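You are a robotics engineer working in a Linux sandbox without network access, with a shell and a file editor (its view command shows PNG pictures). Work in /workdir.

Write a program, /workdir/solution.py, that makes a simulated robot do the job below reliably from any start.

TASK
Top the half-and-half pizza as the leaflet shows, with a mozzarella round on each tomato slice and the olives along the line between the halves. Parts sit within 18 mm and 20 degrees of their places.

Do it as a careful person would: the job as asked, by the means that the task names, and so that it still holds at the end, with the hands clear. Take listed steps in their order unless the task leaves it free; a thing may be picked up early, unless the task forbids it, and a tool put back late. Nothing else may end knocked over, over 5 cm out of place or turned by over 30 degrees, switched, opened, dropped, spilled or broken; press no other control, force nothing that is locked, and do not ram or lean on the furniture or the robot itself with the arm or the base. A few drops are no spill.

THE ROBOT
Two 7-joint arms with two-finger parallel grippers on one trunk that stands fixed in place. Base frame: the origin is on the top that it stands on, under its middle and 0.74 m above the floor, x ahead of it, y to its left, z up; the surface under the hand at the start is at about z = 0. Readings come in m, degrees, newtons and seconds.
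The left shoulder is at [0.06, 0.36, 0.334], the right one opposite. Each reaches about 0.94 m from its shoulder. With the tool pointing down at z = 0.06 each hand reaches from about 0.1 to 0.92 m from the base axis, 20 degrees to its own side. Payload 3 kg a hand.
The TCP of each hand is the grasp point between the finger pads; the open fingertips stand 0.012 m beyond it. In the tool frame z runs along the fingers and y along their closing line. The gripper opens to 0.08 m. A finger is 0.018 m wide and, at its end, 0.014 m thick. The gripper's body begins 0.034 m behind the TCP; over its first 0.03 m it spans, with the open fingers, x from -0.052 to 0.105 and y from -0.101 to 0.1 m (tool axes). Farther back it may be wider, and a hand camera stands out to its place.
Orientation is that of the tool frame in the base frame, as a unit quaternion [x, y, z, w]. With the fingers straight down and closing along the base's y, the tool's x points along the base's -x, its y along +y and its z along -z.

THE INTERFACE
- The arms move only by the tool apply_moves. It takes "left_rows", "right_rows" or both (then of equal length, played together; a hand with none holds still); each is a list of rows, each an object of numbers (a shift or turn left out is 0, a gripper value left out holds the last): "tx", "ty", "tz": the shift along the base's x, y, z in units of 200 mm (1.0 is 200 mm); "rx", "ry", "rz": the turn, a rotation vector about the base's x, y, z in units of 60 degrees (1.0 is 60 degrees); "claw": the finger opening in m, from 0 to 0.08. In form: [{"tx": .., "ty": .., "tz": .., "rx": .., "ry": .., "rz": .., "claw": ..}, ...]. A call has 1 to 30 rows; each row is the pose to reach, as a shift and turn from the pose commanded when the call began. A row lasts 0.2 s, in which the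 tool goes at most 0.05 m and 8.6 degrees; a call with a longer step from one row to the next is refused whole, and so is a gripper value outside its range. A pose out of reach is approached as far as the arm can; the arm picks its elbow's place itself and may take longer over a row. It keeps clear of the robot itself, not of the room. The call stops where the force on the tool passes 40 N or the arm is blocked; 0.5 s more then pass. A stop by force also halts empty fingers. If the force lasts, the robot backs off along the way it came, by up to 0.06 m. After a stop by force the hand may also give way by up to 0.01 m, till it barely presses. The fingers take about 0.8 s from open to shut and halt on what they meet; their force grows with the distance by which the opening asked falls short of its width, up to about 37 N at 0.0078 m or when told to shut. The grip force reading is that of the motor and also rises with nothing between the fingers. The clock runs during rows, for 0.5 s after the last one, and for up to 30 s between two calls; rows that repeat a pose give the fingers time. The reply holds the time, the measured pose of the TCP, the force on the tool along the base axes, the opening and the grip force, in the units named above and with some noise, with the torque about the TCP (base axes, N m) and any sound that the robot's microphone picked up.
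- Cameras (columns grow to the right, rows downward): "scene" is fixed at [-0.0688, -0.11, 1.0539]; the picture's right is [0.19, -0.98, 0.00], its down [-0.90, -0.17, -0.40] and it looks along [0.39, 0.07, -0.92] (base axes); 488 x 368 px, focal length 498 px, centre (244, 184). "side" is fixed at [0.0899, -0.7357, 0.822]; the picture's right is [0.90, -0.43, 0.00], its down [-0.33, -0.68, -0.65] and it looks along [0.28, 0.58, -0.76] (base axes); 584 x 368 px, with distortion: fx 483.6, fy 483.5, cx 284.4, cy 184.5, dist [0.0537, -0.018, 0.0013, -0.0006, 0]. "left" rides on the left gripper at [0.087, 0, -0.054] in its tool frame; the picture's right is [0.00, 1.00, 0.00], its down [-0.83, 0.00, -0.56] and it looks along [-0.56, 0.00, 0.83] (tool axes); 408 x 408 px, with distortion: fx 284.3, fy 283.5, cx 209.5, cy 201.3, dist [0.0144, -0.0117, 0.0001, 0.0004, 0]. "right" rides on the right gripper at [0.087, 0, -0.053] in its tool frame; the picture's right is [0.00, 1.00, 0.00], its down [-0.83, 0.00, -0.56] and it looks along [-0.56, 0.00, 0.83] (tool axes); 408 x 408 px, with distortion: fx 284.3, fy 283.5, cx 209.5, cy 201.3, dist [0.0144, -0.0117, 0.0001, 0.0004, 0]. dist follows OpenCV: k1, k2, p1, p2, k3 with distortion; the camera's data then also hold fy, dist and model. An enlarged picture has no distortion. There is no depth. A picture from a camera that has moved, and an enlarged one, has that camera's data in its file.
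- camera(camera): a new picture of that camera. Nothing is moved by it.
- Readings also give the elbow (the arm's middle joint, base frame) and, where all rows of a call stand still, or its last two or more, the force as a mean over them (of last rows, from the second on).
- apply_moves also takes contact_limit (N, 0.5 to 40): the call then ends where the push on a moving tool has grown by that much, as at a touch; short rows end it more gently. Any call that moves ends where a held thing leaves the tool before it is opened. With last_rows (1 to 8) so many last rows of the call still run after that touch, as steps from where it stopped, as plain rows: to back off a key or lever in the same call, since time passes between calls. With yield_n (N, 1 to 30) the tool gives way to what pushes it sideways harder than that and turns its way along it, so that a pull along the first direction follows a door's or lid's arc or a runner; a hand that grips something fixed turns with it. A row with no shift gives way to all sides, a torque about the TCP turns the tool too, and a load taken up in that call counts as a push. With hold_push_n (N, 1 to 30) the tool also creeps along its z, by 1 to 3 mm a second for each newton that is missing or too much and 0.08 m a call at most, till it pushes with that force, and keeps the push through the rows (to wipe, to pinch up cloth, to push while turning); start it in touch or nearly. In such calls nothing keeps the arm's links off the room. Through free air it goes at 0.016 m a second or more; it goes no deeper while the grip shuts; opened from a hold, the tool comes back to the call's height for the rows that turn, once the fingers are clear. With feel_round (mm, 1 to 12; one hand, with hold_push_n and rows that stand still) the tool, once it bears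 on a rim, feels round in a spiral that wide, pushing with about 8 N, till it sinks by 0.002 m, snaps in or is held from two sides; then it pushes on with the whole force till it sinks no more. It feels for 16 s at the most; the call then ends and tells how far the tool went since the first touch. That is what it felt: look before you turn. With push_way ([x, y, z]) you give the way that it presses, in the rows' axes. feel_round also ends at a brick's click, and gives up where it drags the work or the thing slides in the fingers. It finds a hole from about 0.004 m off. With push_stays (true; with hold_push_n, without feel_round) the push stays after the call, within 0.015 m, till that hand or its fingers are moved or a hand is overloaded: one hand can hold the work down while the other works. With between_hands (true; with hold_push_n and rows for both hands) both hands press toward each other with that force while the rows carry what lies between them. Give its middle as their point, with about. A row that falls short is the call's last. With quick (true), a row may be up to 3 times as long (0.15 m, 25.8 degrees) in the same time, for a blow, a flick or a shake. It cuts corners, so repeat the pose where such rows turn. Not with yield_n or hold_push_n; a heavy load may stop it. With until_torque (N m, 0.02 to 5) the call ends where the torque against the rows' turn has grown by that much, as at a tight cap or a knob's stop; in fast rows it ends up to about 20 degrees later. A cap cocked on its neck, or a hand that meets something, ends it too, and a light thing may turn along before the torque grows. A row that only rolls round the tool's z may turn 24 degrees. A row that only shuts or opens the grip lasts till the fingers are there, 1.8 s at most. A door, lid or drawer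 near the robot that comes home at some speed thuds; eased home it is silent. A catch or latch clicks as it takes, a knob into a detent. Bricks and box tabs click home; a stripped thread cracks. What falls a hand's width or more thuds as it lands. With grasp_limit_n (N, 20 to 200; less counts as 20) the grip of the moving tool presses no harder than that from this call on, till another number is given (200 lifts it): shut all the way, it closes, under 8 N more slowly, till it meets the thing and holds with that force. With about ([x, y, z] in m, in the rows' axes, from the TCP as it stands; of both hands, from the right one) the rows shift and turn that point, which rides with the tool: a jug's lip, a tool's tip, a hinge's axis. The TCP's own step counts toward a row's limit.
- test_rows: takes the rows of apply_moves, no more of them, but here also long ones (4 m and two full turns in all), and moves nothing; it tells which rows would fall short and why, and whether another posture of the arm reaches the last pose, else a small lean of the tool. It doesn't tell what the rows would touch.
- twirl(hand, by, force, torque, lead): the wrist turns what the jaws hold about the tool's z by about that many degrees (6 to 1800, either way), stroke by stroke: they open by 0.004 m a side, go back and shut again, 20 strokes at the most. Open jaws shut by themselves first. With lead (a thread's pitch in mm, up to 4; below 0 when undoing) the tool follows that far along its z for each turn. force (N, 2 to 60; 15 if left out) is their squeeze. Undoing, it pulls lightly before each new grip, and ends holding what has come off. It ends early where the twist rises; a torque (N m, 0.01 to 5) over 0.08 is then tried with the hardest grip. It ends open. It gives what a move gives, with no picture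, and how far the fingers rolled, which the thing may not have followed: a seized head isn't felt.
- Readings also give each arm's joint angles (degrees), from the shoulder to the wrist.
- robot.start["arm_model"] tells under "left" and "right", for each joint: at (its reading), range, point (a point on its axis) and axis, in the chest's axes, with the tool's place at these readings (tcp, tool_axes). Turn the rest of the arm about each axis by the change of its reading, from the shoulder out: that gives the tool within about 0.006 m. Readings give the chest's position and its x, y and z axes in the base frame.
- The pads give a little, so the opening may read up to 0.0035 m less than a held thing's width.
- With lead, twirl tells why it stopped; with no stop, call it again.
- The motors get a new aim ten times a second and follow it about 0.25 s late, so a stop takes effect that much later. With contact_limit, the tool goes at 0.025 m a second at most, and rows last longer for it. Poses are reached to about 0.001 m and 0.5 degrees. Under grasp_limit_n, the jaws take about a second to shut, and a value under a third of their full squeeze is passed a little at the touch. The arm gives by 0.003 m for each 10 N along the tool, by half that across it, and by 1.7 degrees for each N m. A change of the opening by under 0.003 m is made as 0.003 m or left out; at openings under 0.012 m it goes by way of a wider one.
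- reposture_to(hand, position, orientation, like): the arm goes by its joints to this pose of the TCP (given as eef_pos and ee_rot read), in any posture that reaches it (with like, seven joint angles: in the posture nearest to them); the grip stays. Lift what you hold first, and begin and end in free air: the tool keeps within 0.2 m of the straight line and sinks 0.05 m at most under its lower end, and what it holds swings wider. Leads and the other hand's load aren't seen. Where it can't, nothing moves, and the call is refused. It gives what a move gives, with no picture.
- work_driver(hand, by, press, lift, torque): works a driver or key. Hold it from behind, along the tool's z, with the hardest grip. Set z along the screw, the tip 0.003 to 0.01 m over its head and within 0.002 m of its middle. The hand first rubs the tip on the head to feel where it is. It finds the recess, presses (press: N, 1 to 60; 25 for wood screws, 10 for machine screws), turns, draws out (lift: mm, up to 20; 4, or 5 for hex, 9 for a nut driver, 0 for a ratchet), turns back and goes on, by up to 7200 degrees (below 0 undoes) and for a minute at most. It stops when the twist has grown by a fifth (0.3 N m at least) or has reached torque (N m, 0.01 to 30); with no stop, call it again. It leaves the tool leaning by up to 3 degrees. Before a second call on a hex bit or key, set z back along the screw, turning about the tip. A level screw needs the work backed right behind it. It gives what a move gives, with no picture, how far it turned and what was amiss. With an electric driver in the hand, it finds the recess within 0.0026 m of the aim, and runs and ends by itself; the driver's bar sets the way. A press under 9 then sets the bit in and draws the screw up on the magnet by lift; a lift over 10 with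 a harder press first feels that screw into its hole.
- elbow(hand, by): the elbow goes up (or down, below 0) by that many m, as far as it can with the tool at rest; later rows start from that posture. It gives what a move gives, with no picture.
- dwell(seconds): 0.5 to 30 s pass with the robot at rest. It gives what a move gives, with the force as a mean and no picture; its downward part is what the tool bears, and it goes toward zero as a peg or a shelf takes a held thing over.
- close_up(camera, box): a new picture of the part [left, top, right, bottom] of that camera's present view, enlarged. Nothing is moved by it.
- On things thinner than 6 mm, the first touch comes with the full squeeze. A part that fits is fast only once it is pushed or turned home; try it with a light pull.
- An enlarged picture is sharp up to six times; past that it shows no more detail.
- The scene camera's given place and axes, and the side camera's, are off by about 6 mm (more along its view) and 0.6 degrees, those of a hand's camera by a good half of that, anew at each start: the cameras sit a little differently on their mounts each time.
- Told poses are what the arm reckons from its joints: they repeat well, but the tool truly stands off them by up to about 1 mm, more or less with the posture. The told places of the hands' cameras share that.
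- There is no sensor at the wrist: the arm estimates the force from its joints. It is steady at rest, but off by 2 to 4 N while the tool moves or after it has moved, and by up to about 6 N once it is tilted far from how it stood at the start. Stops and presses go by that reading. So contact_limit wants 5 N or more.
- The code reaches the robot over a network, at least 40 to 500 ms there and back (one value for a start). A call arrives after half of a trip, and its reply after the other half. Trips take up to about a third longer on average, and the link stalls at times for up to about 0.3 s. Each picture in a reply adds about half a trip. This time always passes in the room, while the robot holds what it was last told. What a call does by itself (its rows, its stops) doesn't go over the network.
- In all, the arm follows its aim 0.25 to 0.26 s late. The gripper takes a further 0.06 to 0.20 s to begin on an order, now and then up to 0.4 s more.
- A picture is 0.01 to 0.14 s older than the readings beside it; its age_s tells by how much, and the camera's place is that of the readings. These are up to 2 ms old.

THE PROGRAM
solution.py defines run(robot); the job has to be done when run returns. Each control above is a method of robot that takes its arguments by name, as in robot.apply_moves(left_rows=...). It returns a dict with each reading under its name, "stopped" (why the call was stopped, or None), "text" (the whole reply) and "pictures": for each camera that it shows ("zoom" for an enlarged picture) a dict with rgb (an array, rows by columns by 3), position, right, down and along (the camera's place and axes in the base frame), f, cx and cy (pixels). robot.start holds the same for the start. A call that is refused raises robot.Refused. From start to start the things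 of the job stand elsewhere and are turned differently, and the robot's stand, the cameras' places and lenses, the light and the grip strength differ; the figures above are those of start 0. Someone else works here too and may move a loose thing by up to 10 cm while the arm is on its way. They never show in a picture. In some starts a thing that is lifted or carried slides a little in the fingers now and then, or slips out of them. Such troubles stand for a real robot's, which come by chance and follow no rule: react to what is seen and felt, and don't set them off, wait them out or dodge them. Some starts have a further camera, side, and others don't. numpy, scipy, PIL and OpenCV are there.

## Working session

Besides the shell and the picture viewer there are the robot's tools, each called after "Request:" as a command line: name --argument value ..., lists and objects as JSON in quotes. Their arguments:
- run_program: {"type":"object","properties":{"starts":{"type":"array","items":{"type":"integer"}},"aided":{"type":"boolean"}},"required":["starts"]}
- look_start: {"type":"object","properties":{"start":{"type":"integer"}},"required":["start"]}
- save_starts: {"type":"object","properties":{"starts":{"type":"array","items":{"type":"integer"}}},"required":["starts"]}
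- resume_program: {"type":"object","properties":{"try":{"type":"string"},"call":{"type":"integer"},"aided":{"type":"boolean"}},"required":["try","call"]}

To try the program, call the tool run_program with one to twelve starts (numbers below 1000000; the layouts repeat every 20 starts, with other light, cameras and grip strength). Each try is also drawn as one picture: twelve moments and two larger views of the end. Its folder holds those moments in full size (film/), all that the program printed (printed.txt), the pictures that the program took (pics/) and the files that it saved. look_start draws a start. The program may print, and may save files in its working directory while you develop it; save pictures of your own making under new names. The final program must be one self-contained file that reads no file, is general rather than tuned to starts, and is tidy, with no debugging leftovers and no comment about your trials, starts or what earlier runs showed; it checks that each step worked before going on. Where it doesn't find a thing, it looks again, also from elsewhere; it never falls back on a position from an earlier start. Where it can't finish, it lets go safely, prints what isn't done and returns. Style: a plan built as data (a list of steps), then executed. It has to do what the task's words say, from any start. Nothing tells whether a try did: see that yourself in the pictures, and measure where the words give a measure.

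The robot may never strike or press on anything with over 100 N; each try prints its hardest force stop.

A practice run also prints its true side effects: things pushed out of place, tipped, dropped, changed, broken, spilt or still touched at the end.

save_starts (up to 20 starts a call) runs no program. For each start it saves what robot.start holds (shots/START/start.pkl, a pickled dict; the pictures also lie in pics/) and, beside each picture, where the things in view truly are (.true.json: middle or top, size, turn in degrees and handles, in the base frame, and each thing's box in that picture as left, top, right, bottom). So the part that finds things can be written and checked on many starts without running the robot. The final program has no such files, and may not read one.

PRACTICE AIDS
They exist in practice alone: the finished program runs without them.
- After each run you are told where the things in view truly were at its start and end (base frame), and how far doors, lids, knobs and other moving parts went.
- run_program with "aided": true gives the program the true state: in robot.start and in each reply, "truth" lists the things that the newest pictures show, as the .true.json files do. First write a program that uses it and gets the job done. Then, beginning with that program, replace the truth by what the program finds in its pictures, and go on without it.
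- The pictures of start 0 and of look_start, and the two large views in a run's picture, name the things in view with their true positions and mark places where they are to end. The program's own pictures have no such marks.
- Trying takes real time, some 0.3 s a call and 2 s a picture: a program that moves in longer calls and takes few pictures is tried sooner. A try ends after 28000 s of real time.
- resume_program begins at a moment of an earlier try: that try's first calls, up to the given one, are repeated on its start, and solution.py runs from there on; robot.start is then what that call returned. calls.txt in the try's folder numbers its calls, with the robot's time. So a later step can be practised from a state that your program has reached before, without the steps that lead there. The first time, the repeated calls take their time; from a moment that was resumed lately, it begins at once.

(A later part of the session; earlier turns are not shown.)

View /tmp/m.png

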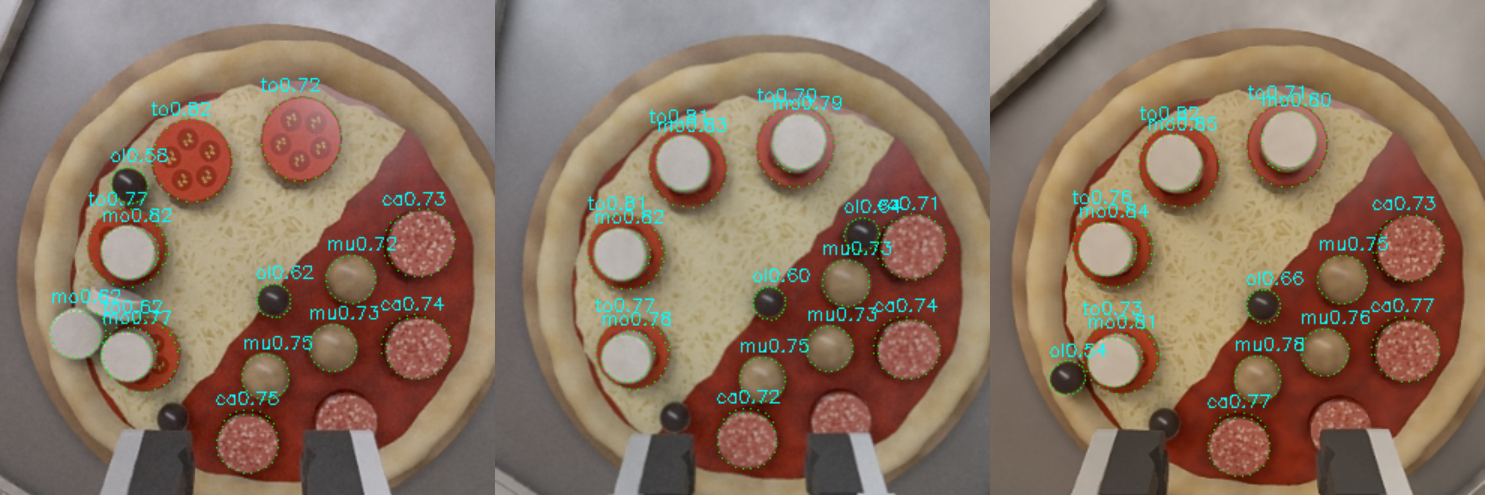

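```bash
cd /workdir/dev; cat build.sh; wc -l src/*; cat src/a_data.py src/b_vision.py
```

```text
#!/bin/bash
cd /workdir/dev/src; cat a_data.py b_vision.py c_arm.py d_world.py e_job.py > ../sol.py
if [ "$1" = final ]; then grep -v '\.debug = ' ../sol.py > /workdir/solution.py; else cat ../sol.py z_dev.py | sed "s/^DROP = 0.0/DROP = ${1:-0.0}/" > /workdir/solution.py; fi
python3 -m py_compile /workdir/solution.py && wc -l /workdir/solution.py; python3 -m pyflakes ../sol.py 2>/dev/null
  138 src/a_data.py
  395 src/b_vision.py
  203 src/c_arm.py
  169 src/d_world.py
  363 src/e_job.py
   94 src/z_dev.py
 1362 total
"""Top the half-and-half pizza as its leaflet shows.

The scene camera finds the pizza roughly; the hand cameras, after calibrating
themselves on the toppings, keep a map of the pizza, the trays and every part.
PLAN lists the leaflet's steps. Each is a gentle pick and place that is checked
by grip force and by sight, and is done again if it did not work.

Lengths are in metres and angles in degrees, in the robot's base frame.
"""
from dataclasses import dataclass, field, replace

import cv2
import numpy as np
from scipy.optimize import least_squares, minimize
from scipy.spatial.transform import Rotation

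UP = np.array([0.0, 0.0, 1.0])


# --------------------------------------------------------------- the job

@dataclass(frozen=True)
class Kind:
    name: str
    radius: float
    height: float
    dome: float     # the height of its rounded top; 0 for a slice
    squeeze: float  # how far under its width the jaws close


CALABRESA = Kind("calabresa slice", 0.020, 0.009, 0.0, 0.0013)
MUSHROOM = Kind("mushroom cap", 0.0145, 0.016, 0.011, 0.0012)
TOMATO = Kind("tomato slice", 0.023, 0.009, 0.0, 0.0012)
MOZZARELLA = Kind("mozzarella round", 0.015, 0.012, 0.0, 0.0011)
OLIVE = Kind("olive", 0.010, 0.020, 0.010, 0.0011)
KINDS = (CALABRESA, MUSHROOM, TOMATO, MOZZARELLA, OLIVE)


@dataclass(frozen=True)
class Step:
    """One topping's place: from the pizza's middle, and from the dividing
    line, with the sauce half at positive angles."""
    kind: Kind
    distance: float
    angle: float
    on: Kind = None  # the topping that it lies on

    def __str__(self):
        return f"{self.kind.name} at {self.distance * 1000:.0f} mm, {self.angle:.0f} degrees"


PLAN = (
    [Step(CALABRESA, 0.093, angle) for angle in (30, 70, 110, 150)]
    + [Step(MUSHROOM, 0.049, angle) for angle in (35, 90, 145)]
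    + [Step(TOMATO, 0.0925, angle) for angle in (-30, -70, -110, -150)]
    + [Step(MOZZARELLA, 0.0925, angle, on=TOMATO) for angle in (-30, -70, -110, -150)]
    + [Step(OLIVE, 0.097, 0), Step(OLIVE, 0.0, 0), Step(OLIVE, 0.097, 180)]
)

PLACE_TOLERANCE = 0.010
TILT_TOLERANCE = 10

# The pizza, its board and the trays.
PIZZA_TOP, SAUCE_RADIUS = 0.022, 0.123
CRUST_RADIUS, CRUST_TUBE, CRUST_MIDDLE = 0.1345, 0.0115, 0.0175
BOARD_RADIUS, BOARD_TOP = 0.156, 0.012
TRAY_HALF = np.array([0.134, 0.100])
TRAY_FLOOR, RIM_TOP, RIM_HALF = 0.004, 0.012, 0.004
TRAY_OFFSET = 0.33  # the trays stand about this far to the pizza's sides


def heading(angle):
    """Level unit vectors at these angles from the x axis."""
    angle = np.radians(angle)
    return np.stack([np.cos(angle), np.sin(angle)], -1)


def bearing(vector):
    return float(np.degrees(np.arctan2(vector[1], vector[0])))


def turned(points, angle):
    """Points of the plane, turned about the origin."""
    return points @ heading([angle, angle + 90])


def lifted(points, z):
    """Points of the plane, put at height z."""
    points = np.asarray(points, float)
    return np.concatenate([points, np.full(points.shape[:-1] + (1,), z)], -1)


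def gap(a, b):
    """Level distance between points."""
    return np.linalg.norm(np.asarray(a)[..., :2] - np.asarray(b)[..., :2], axis=-1)


@dataclass
class Frame:
    """Where a pizza or a tray lies."""
    centre: np.ndarray
    angle: float

    def to_base(self, points):
        return self.centre + turned(points, self.angle)

    def from_base(self, points):
        return turned(np.asarray(points)[..., :2] - self.centre, -self.angle)


@dataclass(eq=False)
class Part:
    kind: Kind
    centre: np.ndarray
    axis: np.ndarray = field(default_factory=UP.copy)
    score: float = 0.0  # how well its outline showed
    misses: int = 0     # pictures in a row that should have shown it

    @property
    def tilt(self):
        return float(np.degrees(np.arccos(min(1.0, abs(self.axis[2])))))

    @property
    def half_height(self):
        lean = 0 if self.kind.dome else self.tilt
        return heading(lean) @ [self.kind.height / 2, self.kind.radius]

    @property
    def foot(self):
        return self.centre[2] - self.half_height

    @property
    def top(self):
        return self.centre[2] + self.half_height

    def set_on(self, floor):
        return replace(self, centre=lifted(self.centre[:2], floor + self.half_height))


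# ---------------------------------------------------------------- seeing

EDGE_WIDTH = 0.0005  # how far an edge may lie from where it is looked for
HUE_WEIGHT = 2.0     # changes of hue count for more than shadows


def edge_field(image, blur=0.8):
    """Edge directions as doubled angles, with a length that saturates at 1."""
    smooth = 20 * np.sqrt(cv2.GaussianBlur(image, (0, 0), blur) + 5)
    hue = cv2.GaussianBlur(smooth - smooth.mean(-1, keepdims=True), (0, 0), blur)
    smooth += HUE_WEIGHT * hue
    gx, gy = cv2.Sobel(smooth, cv2.CV_32F, 1, 0) / 8, cv2.Sobel(smooth, cv2.CV_32F, 0, 1) / 8
    xx, yy, xy = (gx * gx).sum(-1), (gy * gy).sum(-1), (gx * gy).sum(-1)
    size = np.sqrt(xx + yy)
    grain = 3 * np.median(size[size > 0]) + 0.5 if size.any() else 1.0
    return np.dstack([xx - yy, 2 * xy]) / (size * (size + grain) + 1e-6)[..., None]


def doubled(tangents):
    """What edge_field holds along lines that run this way."""
    angle = 2 * np.arctan2(tangents[..., 1], tangents[..., 0])
    return -np.stack([np.cos(angle), np.sin(angle)], -1)


class View:
    """A picture and the geometry of its camera."""

    def __init__(self, picture, mount=np.zeros(6), white=None):
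        self.picture = picture
        rgb = np.asarray(picture["rgb"], np.float32)
        self.white = np.median(rgb, (0, 1)) + 1 if white is None else white
        self.image = rgb * np.float32(self.white.mean() / self.white)
        self.brightness = np.percentile(self.image[::4, ::4].sum(-1), 65)
        self.free = np.ones(rgb.shape[:2], np.float32)
        self.eye, self.axes = self.mounted(mount)
        self.edges = edge_field(self.image, max(0.8, EDGE_WIDTH * picture["f"] / self.eye[2]))

    def mounted(self, mount):
        """The camera's place and axes, corrected by a shift and turn in its own frame."""
        axes = np.array([self.picture[key] for key in ("right", "down", "along")], float)
        return (self.picture["position"] + mount[:3] @ axes,
                Rotation.from_rotvec(mount[3:]).as_matrix() @ axes)

    def project(self, points):
        """Pixels of points; far outside the picture for those it cannot show."""
        lens = self.picture
        local = (points - self.eye) @ self.axes.T
        depth = np.maximum(local[..., 2], 1e-6)
        x, y = np.clip(local[..., 0] / depth, -1.3, 1.3), np.clip(local[..., 1] / depth, -1.3, 1.3)
        k1, k2, p1, p2, k3 = lens.get("dist", np.zeros(5))
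        r2 = x * x + y * y
        bulge = 1 + r2 * (k1 + r2 * (k2 + r2 * k3))
        u = x * bulge + 2 * p1 * x * y + p2 * (r2 + 2 * x * x)
        v = y * bulge + 2 * p2 * x * y + p1 * (r2 + 2 * y * y)
        return np.stack([lens["cx"] + lens["f"] * u, lens["cy"] + lens.get("fy", lens["f"]) * v], -1) - 0.5

    @property
    def field(self):
        """The middle and half width of the square of the top that it shows well."""
        return self.on_ray(self.eye + self.axes[2], 0.0), min(0.25, 1.1 * self.eye[2])

    def on_ray(self, point, z):
        """The point at height z that lies in line with this one."""
        return self.eye + (point - self.eye) * (z - self.eye[2]) / (point[2] - self.eye[2])

    def hide(self, corners):
        """Leave out the pixels that a convex body covers."""
        hull = cv2.convexHull(np.round(self.project(corners)).astype(np.int32))
        cv2.fillConvexPoly(self.free, hull, 0.0)

    @staticmethod
    def sample(image, pixels):
        grid = np.float32(pixels if pixels.ndim == 3 else pixels[None])
        values = cv2.remap(image, grid, None, cv2.INTER_LINEAR)
        return values if pixels.ndim == 3 else values[0]

    def shows(self, points):
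        return self.sample(self.free, self.project(points)) > 0.99

    def colours(self, points):
        """Colours of those points that are in sight."""
        return self.sample(self.image, self.project(points))[self.shows(points)]

    def from_above(self, centre, half, z, pitch):
        """The plane at height z as a picture with x across and y down; also
        where it is in sight, and its points."""
        steps = np.arange(-half, half, pitch)
        points = centre[:2] + np.stack(np.meshgrid(steps, steps), -1)
        pixels = self.project(lifted(points, z))
        return self.sample(self.image, pixels), self.sample(self.free, pixels) > 0.99, points

    def edges_from_above(self, centre, half, z, pitch):
        image, seen, points = self.from_above(centre, half, z, pitch)
        return edge_field(image) * cv2.erode(np.float32(seen), np.ones((5, 5)))[..., None], points

    def support(self, points, tangents):
        """How well the picture's edges follow a curve, and where it is in sight."""
        pixels = self.project(points)
        along = self.project(points + 1e-4 * tangents) - pixels
        seen = self.sample(self.free, pixels) > 0.99
        return (self.sample(self.edges, pixels) * doubled(along)).sum(-1) * seen, seen


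def match_curve(edges, points, tangents):
    """Mean support of a curve, given in pixels, for every place of its origin."""
    reach = int(np.abs(points).max()) + 2
    kernel = np.zeros((2 * reach + 1, 2 * reach + 1, 2), np.float32)
    columns, rows = (np.round(points).astype(int) + reach).T
    np.add.at(kernel, (rows, columns), doubled(tangents) / len(points))
    return sum(cv2.filter2D(edges[..., i], -1, kernel[..., i], borderType=cv2.BORDER_CONSTANT) for i in (0, 1))


def match_oval(edges, radius, ratio=1, angle=0):
    ring = heading(np.arange(0, 360, 3))
    return match_curve(edges, turned(radius * ring * [1, ratio], angle), turned(turned(ring, 90) * [1, ratio], angle))


def peak(scores):
    return np.unravel_index(scores.argmax(), scores.shape)


def peaks(scores, points, apart, count):
    """The points with the best scores, some way apart."""
    for _ in range(count):
        where = peak(scores)
        if scores[where] < 0.15:
            return
        scores = scores * (gap(points, points[where]) > apart)
        yield points[where]


def climb(score, steps):
    """The offsets near zero, searched with these first steps, that score best."""
    simplex = np.vstack([np.zeros(len(steps)), np.eye(len(steps))])
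    best = minimize(lambda x: -score(x * steps), simplex[0], method="Nelder-Mead",
                    options={"initial_simplex": simplex, "xatol": 0.05, "fatol": 0.002})
    return best.x * steps, -best.fun


def shares(colours):
    """Red over green and green over blue, as parts of the brightness."""
    total = colours.sum(-1) + 6
    return (colours[..., 0] - colours[..., 1]) / total, (colours[..., 1] - colours[..., 2]) / total


def sauciness(colours):
    return np.clip(shares(colours)[0] / 0.35, 0, 1)


def spot_pizza(view):
    """Search the whole top for a disc that is half red and half yellow."""
    pitch = 0.004
    image, _, points = view.from_above(np.array([0.4, 0.0]), 0.6, PIZZA_TOP, pitch)
    sauce = sauciness(image)
    cheese = np.clip(shares(image)[1] / 0.08, 0, 1) * (1 - sauce)
    steps = np.arange(-30, 31) * pitch
    patch = np.stack(np.meshgrid(steps, steps), -1)
    disc = np.linalg.norm(patch, axis=-1) < SAUCE_RADIUS - 2 * pitch
    found = []
    for angle in range(0, 360, 10):
        side = patch @ heading(angle + 90) > 0
        scores = (cv2.filter2D(sauce, -1, np.float32(disc & side))
                  + cv2.filter2D(cheese, -1, np.float32(disc & ~side))) / disc.sum()
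        found.append((scores.max(), Frame(points[peak(scores)], angle)))
    score, pizza = max(found, key=lambda item: item[0])
    return fit_pizza(view, pizza, 0.008)[0] if score > 0.75 else None


def fit_pizza(view, pizza, band):
    """Lay the border of the sauce half on the picture; also gives how clearly
    red turns to pale across it."""
    arc = heading(np.linspace(5, 175, 80))
    line = np.linspace(-0.115, 0.115, 60)[:, None] * [1, 0]
    border = np.vstack([SAUCE_RADIUS * arc, line])
    outward = np.vstack([arc, np.tile([0, -1], (len(line), 1))])
    across = np.linspace(0.1, 1, 5)[:, None, None] * band * outward
    sauce = sauciness(view.image)

    def shifted(offset):
        return Frame(pizza.centre + offset[:2], pizza.angle + offset[2])

    def contrast(offset):
        inner, outer = (view.project(lifted(shifted(offset).to_base(border + sign * across), PIZZA_TOP))
                        for sign in (-1, 1))
        seen = view.sample(view.free, inner) * view.sample(view.free, outer)
        return ((view.sample(sauce, inner) - view.sample(sauce, outer)) * seen).sum() / max(seen.sum(), 100)

    offset, score = climb(contrast, np.array([band, band, 2]))
    return shifted(offset), score


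def rim_line():
    """Points and directions of a tray's rim, short of its round corners."""
    points, tangents = [], []
    for along, half in ((np.array([1, 0]), TRAY_HALF[0]), (np.array([0, 1]), TRAY_HALF[1])):
        run = np.arange(0.015 - half, half - 0.015, 0.002)[:, None] * along
        for sign in (-1, 1):
            points.append(run + sign * TRAY_HALF * along[::-1])
            tangents.append(np.tile(along, (len(run), 1)))
    return np.vstack(points), np.vstack(tangents)


def find_tray(views, around):
    """The tray near this point whose rim the views show, or None."""
    pitch = 0.002
    rim, tangents = rim_line()
    edges, points = views[0].edges_from_above(around, 0.26, RIM_TOP, pitch)
    near = gap(points, around) < 0.12
    found = []
    for angle in range(-90, 90, 2):
        scores = match_curve(edges, turned(rim, angle) / pitch, turned(tangents, angle)) * near
        found.append((scores.max(), Frame(points[peak(scores)], angle)))
    score, tray = max(found, key=lambda item: item[0])

    def support(offset):
        frame = Frame(tray.centre + offset[:2], tray.angle + offset[2])
        curve = lifted(frame.to_base(rim), RIM_TOP), lifted(turned(tangents, frame.angle), 0)
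        return np.mean([view.support(*curve)[0] for view in views])

    offset, _ = climb(support, np.array([pitch, pitch, 1]))
    return Frame(tray.centre + offset[:2], tray.angle + offset[2]) if score > 0.15 else None


RING = heading(np.arange(0, 360, 7.5))
SECTORS = 8
SURE = 0.3  # the outline score from which a part counts as seen


def circle(normal):
    """Unit vectors round a normal, and the directions in which they run."""
    first = np.cross(normal, [0.0, 1.0, 0.0] if abs(normal[1]) < 0.9 else [1.0, 0.0, 0.0])
    first /= np.linalg.norm(first)
    plane = np.array([first, np.cross(normal, first)])
    return RING @ plane, turned(RING, 90) @ plane


def outline(part, eye):
    """Points and directions of a part's edges as seen from the eye: first a
    closed curve, then for a slice the near side of its other face."""
    kind, sight = part.kind, eye - part.centre
    if not kind.dome:
        axis = part.axis * np.copysign(1, part.axis @ sight)
        spokes, tangents = circle(axis)
        rim, half = part.centre + (kind.radius - 0.0004) * spokes, (kind.height / 2 - 0.0004) * axis
        near = spokes @ sight > kind.radius + 0.15 * np.linalg.norm(sight)
        return np.vstack([rim + half, rim[near] - half]), np.vstack([tangents, tangents[near]])
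    shape = kind.radius * np.eye(3) + (kind.dome - kind.radius) * np.outer(part.axis, part.axis)
    normal = np.linalg.solve(shape, sight)
    spokes, tangents = circle(normal / np.linalg.norm(normal))
    return part.centre + (kind.height / 2 - kind.dome) * part.axis + spokes @ shape, tangents @ shape / kind.radius


def outline_score(part, view):
    """Support of a part's outline all round; its best sectors do not count,
    since a tray's corner fits those too."""
    support, seen = (values[:len(RING)].reshape(SECTORS, -1) for values in view.support(*outline(part, view.eye)))
    sectors = np.sort([row[ok].mean() for row, ok in zip(support, seen) if ok.sum() >= 3])
    return float(sectors[:-3].mean()) if len(sectors) >= 6 else 0.0


def coloured_like(part, view):
    """Whether the picture has a part's colour where it is said to lie."""
    kind, sight = part.kind, view.eye - part.centre
    if not kind.dome:
        face = part.centre + np.copysign(kind.height / 2, part.axis @ sight) * part.axis
        spokes = kind.radius * circle(part.axis)[0]
    else:
        face, spokes = part.centre, kind.height / 2 * circle(sight / np.linalg.norm(sight))[0]
    rings = (0.75, 0.85) if kind.name == TOMATO.name else (0.25, 0.55, 0.8)  # a tomato's middle may be covered
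    inside = view.colours(face + np.vstack([ring * spokes for ring in rings]))
    around = view.colours(part.centre + lifted(1.6 * kind.radius * RING, 0))
    if len(inside) < 24 or len(around) < 6:
        return False
    red, yellow = shares(np.median(inside, 0))
    dim, middle = np.percentile(inside.sum(-1), (15, 50))
    ground = np.percentile(around.sum(-1), 70)
    part.debug = (red, yellow, dim / ground, middle / max(ground, view.brightness))
    return {
        CALABRESA.name: 0.04 < red < 0.4 and yellow < min(red / 2, 0.08),
        MUSHROOM.name: 0.02 < red < 0.25 and yellow > 0.05,
        TOMATO.name: red > 0.06,
        MOZZARELLA.name: abs(red) < 0.07 and abs(yellow) < 0.065 and dim > 0.6 * ground,
        OLIVE.name: middle < 0.5 * max(ground, view.brightness) and red < 0.17,
    }[kind.name]


def fit_of(part, views):
    return np.mean([view.support(*outline(part, view.eye))[0].mean() for view in views])


def fit_part(part, views, freedom=2):
    """Lay a part's outline on the pictures: by x and y, with freedom 3 also by
    its height, with 5 also by its tilt."""
    def shifted(offset):
        offset = np.concatenate([offset, np.zeros(5 - freedom)])
        axis = part.axis + lifted(offset[3:], 0)
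        return Part(part.kind, part.centre + offset[:3], axis / np.linalg.norm(axis))

    steps = np.array([0.001, 0.001, 0.002, 0.1, 0.1])[:freedom]
    best = shifted(climb(lambda offset: fit_of(shifted(offset), views), steps)[0])
    best.score = max(outline_score(best, view) for view in views)
    return best


def find_parts(view, kind, foot, centre, half):
    """Parts of a kind that lie level at this height, in a square about a point."""
    pitch = 0.001
    z = foot + kind.height - kind.dome
    edges, points = view.edges_from_above(centre, half, z, pitch)
    found = []
    for point in peaks(match_oval(edges, kind.radius / pitch), points, kind.radius, 14):
        part = Part(kind, lifted(point, foot + kind.height / 2))
        if coloured_like(part, view):
            if kind.dome:  # seen aslant, its outline is longer than a ring
                away = lifted(heading(bearing(part.centre - view.eye)), 0)
                part = max((Part(kind, part.centre + shift * away) for shift in np.arange(-0.006, 0.0061, 0.001)),
                           key=lambda other: outline_score(other, view))
            found.append(fit_part(part, [view]))
    return found


def oval_spots(view, kind):
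    """Points where a view shows an oval of about a kind's size and colour."""
    pitch, z = 0.001, 0.02
    edges, points = view.edges_from_above(*view.field, z, pitch)
    shapes = [(1, 0)] + [(ratio, angle) for ratio in (0.88, 0.75, 0.6) for angle in range(0, 180, 30)]
    scores = np.max([match_oval(edges, scale * kind.radius / pitch, *shape)
                     for scale in (0.92, 1.0, 1.08, 1.17) for shape in shapes], 0)
    small = replace(kind, radius=0.7 * kind.radius, height=0.7 * kind.height * bool(kind.dome))
    spots = [lifted(point, z) for point in peaks(scores, points, kind.radius / 2, 25)]
    return [spot for spot in spots if coloured_like(Part(small, spot), view)]


LEANS = [UP] + [lifted(np.sin(lean) * heading(turn), np.cos(lean))
                for lean in np.radians([12, 24, 36, 52, 90]) for turn in range(0, 360, 30)]


def fit_stray(kind, spot, view, views):
    """The part, at any height and tilt, that shows at a spot of one view and fits all views best."""
    guesses = []
    for z in np.arange(0.006, 0.056, 0.003):
        face = view.on_ray(spot, z)
        for axis in [UP] if kind.dome else LEANS:
            depth = kind.height / 2 - kind.dome
            guesses.append(Part(kind, face - np.copysign(depth, axis @ (view.eye - face)) * axis, axis))
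    guesses = sorted((guess for guess in guesses if guess.foot > -0.005), key=lambda guess: -fit_of(guess, views))
    fits = [fit_part(guess, views, 3 if kind.dome else 5) for guess in guesses[:3]]
    return max(fits, key=lambda part: fit_of(part, views))


def find_held(view, part, pose):
    """A part that should be between the fingers, where it has slid to, or None."""
    def support(candidate):
        values, seen = view.support(*outline(candidate, view.eye))
        return values.sum() / max(seen.sum(), len(RING) / 2)

    slides = np.arange(-0.008, 0.0081, 0.001)
    shifts = pose.rotation.apply([(x, 0, z) for x in slides for z in slides[2::2]])
    best = max((replace(part, centre=part.centre + shift) for shift in shifts),
               key=lambda other: support(other) - 10 * np.linalg.norm(other.centre - part.centre))
    best = fit_part(best, [view], 3)
    find_held.debug = (support(best), coloured_like(best, view), pose.rotation.inv().apply(best.centre - part.centre))
    return best if support(best) > 0.35 and coloured_like(best, view) else None


def calibrate(sightings):
    """The correction of a hand camera's mount that makes each part, seen in
    several views, lie in one place. Sightings: (view, parts found in it)."""
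    tracks, rays = [], []
    for view, parts in sightings:
        for part in parts:
            same = [i for i, other in enumerate(tracks) if other.kind is part.kind and gap(other.centre, part.centre) < 0.02]
            if not same:
                tracks.append(part)
            rays.append((view, same[0] if same else len(tracks) - 1, view.axes @ (part.centre - view.eye)))
    if len(rays) - len(tracks) < 6:
        return None
    spread = np.array([0.003, 0.003, 0.007] + [0.005] * 3)

    def errors(values):
        mounts = {view: view.mounted(values[:6] * spread) for view, _ in sightings}
        places = values[6:].reshape(-1, 2) * 0.001
        out = [values[:6]]
        for view, track, local in rays:
            eye, axes = mounts[view]
            ray, centre = local @ axes, tracks[track].centre
            hit = eye + ray * (centre[2] - eye[2]) / ray[2]
            out.append((hit[:2] - centre[:2] - places[track]) / 0.0004)
        return np.concatenate(out)

    result = least_squares(errors, np.zeros(6 + 2 * len(tracks)), loss="soft_l1")
    calibrate.debug = (len(rays), len(tracks), np.percentile(np.abs(result.fun[6:]), (50, 90, 100)) * 0.4)
    return result.x[:6] * spread if np.median(np.abs(result.fun[6:])) < 2.5 else None
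```

```bash
cd /workdir/dev; cat src/c_arm.py src/d_world.py
```

```text
# ---------------------------------------------------------------- moving

FINGER_TIP, FINGER_HALF, FINGER_THICK = 0.012, 0.009, 0.014
PAD = np.array([0.0, 0.0, 0.006])  # the raised middle of the pads, in the tool frame
TRAVEL_TIPS = 0.052  # fingertips pass over everything on the top at this height
FREE_RADIUS = 0.32   # from here outward an arm can hold its tool any way
BASE_RADIUS = 0.088


class Mishap(Exception):
    """Something did not go as planned; the step is tried again."""


@dataclass(frozen=True)
class Pose:
    """A tool pose. At yaw 0 the fingers close along y and the camera is on the
    robot's side; tilt swings the fingertips toward the camera's side."""
    position: np.ndarray
    yaw: float
    tilt: float

    @property
    def rotation(self):
        return Rotation.from_euler("ZY", [self.yaw, 180 + self.tilt], degrees=True)

    @property
    def tip_depth(self):
        return FINGER_TIP * np.cos(np.radians(self.tilt)) + FINGER_HALF * abs(np.sin(np.radians(self.tilt)))

    def place(self, points):
        """Points of the tool frame, in the base frame."""
        return self.position + self.rotation.apply(points)

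    def with_tips(self, height):
        return replace(self, position=lifted(self.position[:2], height + self.tip_depth))

    def over(self, point):
        return replace(self, position=lifted(point[:2], self.position[2]))


def finger_points(opening):
    """Points on one finger, in the tool frame; it thickens toward the hand."""
    return np.array([[x, opening / 2 + share * (FINGER_THICK + 0.28 * max(0.0, 0.002 - z)), z]
                     for x in (-FINGER_HALF, -FINGER_HALF / 2, 0, FINGER_HALF / 2, FINGER_HALF)
                     for share in (0, 0.5, 1) for z in (FINGER_TIP, 0.008, 0.003, -0.004, -0.012, -0.022, -0.034)])


MIRROR = np.array([1, -1, 1])
HAND_POINTS = np.array(
    [[x, y, z] for y in np.linspace(-0.1, 0.1, 21)
     for x, z in ((-0.024, -0.034), (0, -0.034), (0.024, -0.034), (-0.032, -0.05), (0.032, -0.05))]
    + [[x, y, z] for y in (-0.03, 0, 0.03) for x, z in ((-0.052, -0.052), (0.07, -0.04), (0.105, -0.04))]
    + [[*(0.06 * spoke), z] for spoke in RING[::6] for z in (-0.12, -0.24)])


class Arm:
    """One arm with its gripper and camera."""

    def __init__(self, robot, side):
        self.robot, self.side = robot, side
        self.reply = robot.start
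        self.shoulder = np.add(robot.start["chest position"], robot.start["arm_model"][side]["point"][0])
        self.mount, self.white = np.zeros(6), None
        self.load = None   # the part in the fingers, in the tool frame
        self.taken = None  # the pose in which it was picked up

    def reading(self, name):
        return self.reply[f"{self.side}_{name}"]

    @property
    def pose(self):
        _, across, along = Rotation.from_quat(self.reading("ee_rot")).as_matrix().T
        yaw = bearing([across[1], -across[0]])
        return Pose(np.array(self.reading("eef_pos")), yaw, bearing([-along[2], -along[:2] @ heading(yaw)]))

    @property
    def carried(self):
        """Where the part in the fingers is, unless it has slid."""
        return Part(self.load.kind, self.pose.place(self.load.centre), self.pose.rotation.apply(self.load.axis))

    def take_hold(self, part):
        self.taken = self.pose
        self.load = Part(part.kind, *self.taken.rotation.inv().apply([part.centre - self.taken.position, part.axis]))

    def polar(self, point):
        """Distance and direction of a point from the arm's base."""
        return float(gap(point, self.shoulder)), bearing(point[:2] - self.shoulder[:2])

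    def from_polar(self, distance, direction):
        return self.shoulder[:2] + distance * heading(direction)

    def fold(self, pose):
        """By how much the wrist comes too near the shoulder for an easy posture."""
        along = pose.rotation.apply(UP)
        inward = lifted(-heading(self.polar(pose.position)[1]), 0)
        inward -= (inward @ along) * along
        wrist = pose.position - 0.207 * along + 0.088 * inward / np.linalg.norm(inward)
        return max(0.0, 0.235 - np.linalg.norm(wrist - self.shoulder))

    def path(self, start, goal, stride):
        """Poses from start to goal that curve round the arm's base."""
        (near, first), (far, last) = self.polar(start.position), self.polar(goal.position)
        length = np.linalg.norm([far - near, max(near, far) * np.radians(last - first), goal.position[2] - start.position[2]])
        count = int(max(length / stride, np.hypot(goal.yaw - start.yaw, goal.tilt - start.tilt) / 7.5)) + 1
        ends = [(near, first, start.position[2], start.yaw, start.tilt), (far, last, goal.position[2], goal.yaw, goal.tilt)]
        return [Pose(lifted(self.from_polar(distance, direction), z), yaw, tilt)
                for distance, direction, z, yaw, tilt in np.linspace(*ends, count + 1)[1:]]

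    def route(self, start, goal):
        """Waypoints to a goal; near its base the arm only goes straight in and out."""
        if abs(goal.yaw - start.yaw) + abs(goal.tilt - start.tilt) < 3 and gap(start.position, goal.position) < 0.02:
            return [goal]
        waypoints = []
        for pose in (start, goal):
            distance, direction = self.polar(pose.position)
            if distance < FREE_RADIUS - 0.005:
                waypoints.append(pose.over(self.from_polar(FREE_RADIUS, direction)))
        return waypoints + [goal]

    def rows(self, poses):
        position, back = np.array(self.reading("eef_pos")), Rotation.from_quat(self.reading("ee_rot")).inv()
        return [dict(zip(("tx", "ty", "tz", "rx", "ry", "rz"), map(float, np.concatenate(
            [(pose.position - position) / 0.2, (pose.rotation * back).as_rotvec(degrees=True) / 60]))))
            for pose in poses]

    def trace(self, waypoints):
        """Poses along the way from where the arm is through these waypoints."""
        return [pose for start, goal in zip([self.pose] + waypoints, waypoints)
                for pose in self.path(start, goal, 0.04)[::-3][::-1]]

    def can_follow(self, poses):
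        try:
            reply = self.robot.test_rows(**{f"{self.side}_rows": self.rows(poses[:30])})
        except self.robot.Refused:
            return False
        return "fall short" not in reply["text"]

    def play(self, rows, **limits):
        try:
            self.reply = self.robot.apply_moves(**{f"{self.side}_rows": rows}, **limits)
        except self.robot.Refused as refusal:
            raise Mishap(str(refusal)) from refusal

    def move(self, goal, stride=0.035, **limits):
        """Go to a pose and come to rest; a stop on the way is a Mishap."""
        poses = self.path(self.pose, goal, stride) + [goal]
        for first in range(0, len(poses), 20):
            self.play(self.rows(poses[first:first + 20]), **limits)
            if self.reply["stopped"]:
                raise Mishap(self.reply["stopped"])
        if np.linalg.norm(self.pose.position - goal.position) > 0.004:
            raise Mishap(f"the {self.side} hand did not reach its pose")

    def rise(self):
        pose = self.pose
        if pose.position[2] - pose.tip_depth < TRAVEL_TIPS - 0.002:
            self.move(pose.with_tips(TRAVEL_TIPS), 0.012)

    def travel(self, goal, stride=0.035):
        self.rise()
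        for waypoint in self.route(self.pose, goal):
            self.move(waypoint, stride)

    def lower(self, goal):
        """Go down slowly, and stop at any touch."""
        self.move(goal, 0.003, contact_limit=7)

    def set_opening(self, opening):
        self.play([{"claw": float(opening)}])

    def close_gently(self, opening):
        """Close to within half a millimetre of an opening. The jaws move by
        whole millimetres, three at least, and press hard if they are asked for
        a millimetre under a thing's width; so the last three are asked as two."""
        now = self.reading("gripper_width")
        self.set_opening(now + round(opening - now, 3) + 0.003)
        self.set_opening(self.reading("gripper_width") - 0.0021)

    def grip_force(self):
        forces = [self.reading("grip_force")]
        while len(forces) < 5 and (len(forces) < 2 or min(forces) < 0.5):
            self.reply = self.robot.dwell(seconds=0.5)
            forces.append(self.reading("grip_force"))
        return float(np.median(forces))

    def raise_elbow(self):
        """Undo a sideways swing of the elbow."""
        sideways = heading(self.polar(self.pose.position)[1] + 90) @ np.subtract(self.reading("elbow"), self.shoulder)[:2]
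        if abs(sideways) > 0.15:
            self.reply = self.robot.elbow(hand=self.side, by=0.2)

    def view(self, picture=None):
        """What the hand camera sees, leaving out the fingers."""
        if picture is None:
            picture = self.robot.camera(camera=self.side)["pictures"][self.side]
            picture = dict(picture, pose=self.pose, opening=self.reading("gripper_width"))
        view = View(picture, self.mount, self.white)
        finger = finger_points(picture["opening"]) * [1.15, 1, 1.05]
        view.hide(picture["pose"].place(finger))
        view.hide(picture["pose"].place(finger * MIRROR))
        return view


# --------------------------------------------------------------- the map

def overlap(a, b):
    """Whether two parts would take up the same room."""
    offset = a.centre - b.centre
    return (np.linalg.norm(offset) < 0.8 * (a.kind.radius + b.kind.radius)
            and all(abs(offset @ part.axis) < (a.kind.height + b.kind.height) / 2 - 0.003 for part in (a, b)))


def well_in_sight(part, view):
    sight = view.eye - part.centre
    return (sight[2] > 0.55 * np.linalg.norm(sight)
            and view.shows(outline(part, view.eye)[0]).mean() > 0.85)


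def confirms(view, part):
    return well_in_sight(part, view) and outline_score(part, view) > SURE and coloured_like(part, view)


def clearest(parts):
    """Of parts that overlap, only the one that showed best."""
    kept = []
    for part in sorted(parts, key=lambda part: -part.score):
        if not any(overlap(part, other) for other in kept):
            kept.append(part)
    return kept


class World:
    """What is known of the pizza, the trays and the parts."""

    def __init__(self, pizza):
        self.pizza, self.trays, self.parts = pizza, [], []

    def place_of(self, step):
        return self.pizza.to_base(step.distance * heading(step.angle))

    def part_of(self, step):
        """The part that fulfils a step, if there is one."""
        foot = PIZZA_TOP + (step.on.height if step.on else 0)
        for part in self.parts:
            if (part.kind is step.kind and gap(part.centre, self.place_of(step)) < PLACE_TOLERANCE
                    and abs(part.foot - foot) < 0.004 and part.tilt < TILT_TOLERANCE):
                return part
        return None

    def target_of(self, step):
        """The part as it is to lie; one that goes on another is centred on
        that, and has no target without it."""
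        place, foot = self.place_of(step), PIZZA_TOP
        if step.on:
            below = self.part_of(replace(step, kind=step.on, on=None))
            if below is None:
                return None
            place, foot = (place + 3 * below.centre[:2]) / 4, foot + step.on.height
        return Part(step.kind, lifted(place, foot + step.kind.height / 2))

    def pending(self):
        return [step for step in PLAN if not self.part_of(step)]

    def lies_free(self, part):
        """Whether a part lies on a tray, clear of its rim and of other parts."""
        return (any(self.outside_tray(tray, part.centre) < -part.kind.radius - RIM_HALF for tray in self.trays)
                and all(gap(part.centre, other.centre) > part.kind.radius + other.kind.radius
                        for other in self.parts if other is not part))

    def loose(self, kind):
        """The clearest parts of a kind that have no place yet, as many as are needed."""
        placed = [self.part_of(step) for step in PLAN]
        parts = [part for part in self.parts if part.kind is kind and not part.misses and part not in placed]
        return sorted(parts, key=lambda part: -part.score)[:self.needed(kind)]

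    def needed(self, kind):
        return sum(step.kind is kind for step in self.pending())

    def short_of(self, kind):
        """Whether a part of this kind is unaccounted for."""
        return len(self.loose(kind)) < self.needed(kind)

    def on_tray(self, part):
        return any(self.outside_tray(tray, part.centre) < 0 for tray in self.trays)

    def outside_tray(self, tray, points):
        """Distance from the middle of a tray's rim, below zero within it."""
        corner = 0.012
        beyond = np.abs(tray.from_base(points)) - (TRAY_HALF - corner)
        return np.linalg.norm(np.maximum(beyond, 0), axis=-1) + np.minimum(beyond.max(-1), 0) - corner

    def floor(self, part, others):
        """The height of what a level part would rest on at its place."""
        if gap(part.centre, self.pizza.centre) > BOARD_RADIUS:
            return TRAY_FLOOR if self.on_tray(part) or len(self.trays) < 2 else 0.0
        on_tomato = part.kind is MOZZARELLA and any(
            other.kind is TOMATO and gap(other.centre, part.centre) < 0.018 for other in others)
        return PIZZA_TOP + (TOMATO.height if on_tomato else 0)

    def parts_in(self, view):
        """The parts that a view shows: level ones anywhere, known ones where they were."""
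        centre, half = view.field
        found = []
        for kind in KINDS:
            scans = [(TRAY_FLOOR, centre, half)]
            if gap(centre, self.pizza.centre) < half + SAUCE_RADIUS:
                heights = (0, TOMATO.height) if kind is MOZZARELLA else (0,)
                scans += [(PIZZA_TOP + height, self.pizza.centre, BOARD_RADIUS) for height in heights]
            for foot, *square in scans:
                for part in find_parts(view, kind, foot, *square):
                    if part.score < SURE / 2:
                        continue
                    step_down = foot - self.floor(part, self.parts + found)
                    if 0.001 < abs(step_down) < 0.005:
                        part = fit_part(Part(kind, view.on_ray(part.centre, part.centre[2] - step_down)), [view])
                    if abs(step_down) < 0.005 and self.room(part.centre[None]) > -0.02:
                        found.append(part)
        found += [fit_part(part, [view]) for part in self.parts if well_in_sight(part, view)]
        return clearest([part for part in found if part.score > SURE and confirms(view, part)])

    def update(self, view):
        """Take in what a view shows; parts that stay missing are forgotten."""
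        seen = [part for part in self.parts_in(view) if not any(
            overlap(part, known) and known.kind is not part.kind and known.score > part.score and not known.misses
            for known in self.parts)]
        unseen = [part for part in self.parts if not any(overlap(part, other) for other in seen)]
        for part in unseen:
            part.misses += bool(well_in_sight(part, view))
        self.parts = seen + [part for part in unseen if part.misses < 4]
        return seen

    def take_in_strays(self, kind, views):
        """Measure, by several views, parts of a kind that may lie on other things or lean on them."""
        loose = self.loose(kind)
        settled = [part for part in self.parts if part not in loose and not part.misses]
        strays = []
        for view in views:
            spots = [spot for spot in oval_spots(view, kind) if all(
                gap(view.on_ray(spot, part.top - part.kind.dome), part.centre) > 0.005
                for part in strays + [other for other in settled if abs(other.kind.radius - kind.radius) < 0.004])]
            for spot in spots[:5]:
                part = fit_stray(kind, spot, view, views)
                level = fit_part(Part(kind, part.centre).set_on(self.floor(part, settled)), views)
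                if fit_of(level, views) > 0.9 * fit_of(part, views):
                    part = level
                if (sum(confirms(other, part) for other in views) >= 2 and self.room(part.centre[None]) > -0.02
                        and not any(overlap(part, other) for other in settled if other.score > part.score - 0.1)):
                    strays.append(part)
        strays = clearest(strays)
        self.parts = strays + [part for part in self.parts if not any(
            overlap(part, other) or (part in loose and gap(part.centre, other.centre) < kind.radius) for other in strays)]

    def clearance(self, points, but=None):
        """The least level distance from points to what reaches up to them."""
        height = points[:, 2] - 0.001
        radius = gap(points, self.pizza.centre)
        crust = np.sqrt(np.maximum(0, CRUST_TUBE ** 2 - (height - CRUST_MIDDLE) ** 2))
        obstacles = [(np.abs(radius - CRUST_RADIUS) - crust, CRUST_MIDDLE + CRUST_TUBE),
                     (radius - CRUST_RADIUS, PIZZA_TOP), (radius - BOARD_RADIUS, BOARD_TOP)]
        obstacles += [(np.abs(self.outside_tray(tray, points)) - RIM_HALF, RIM_TOP) for tray in self.trays]
        obstacles += [(gap(points, part.centre) - part.kind.radius, part.top)
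                      for part in self.parts if part is not but]
        return min([self.room(points)] + [distance[height < top].min(initial=1.0) for distance, top in obstacles])

    def room(self, points):
        """The least distance from points to the leaflet, which leans back
        behind the pizza, and to the ends of the counter."""
        ahead, aside = (points[:, :2] - self.pizza.centre).T
        leaflet = np.maximum(0.165 + 0.55 * points[:, 2] - ahead, np.abs(aside) - 0.24)
        return min(leaflet.min(), 0.68 - np.abs(aside).max())
```

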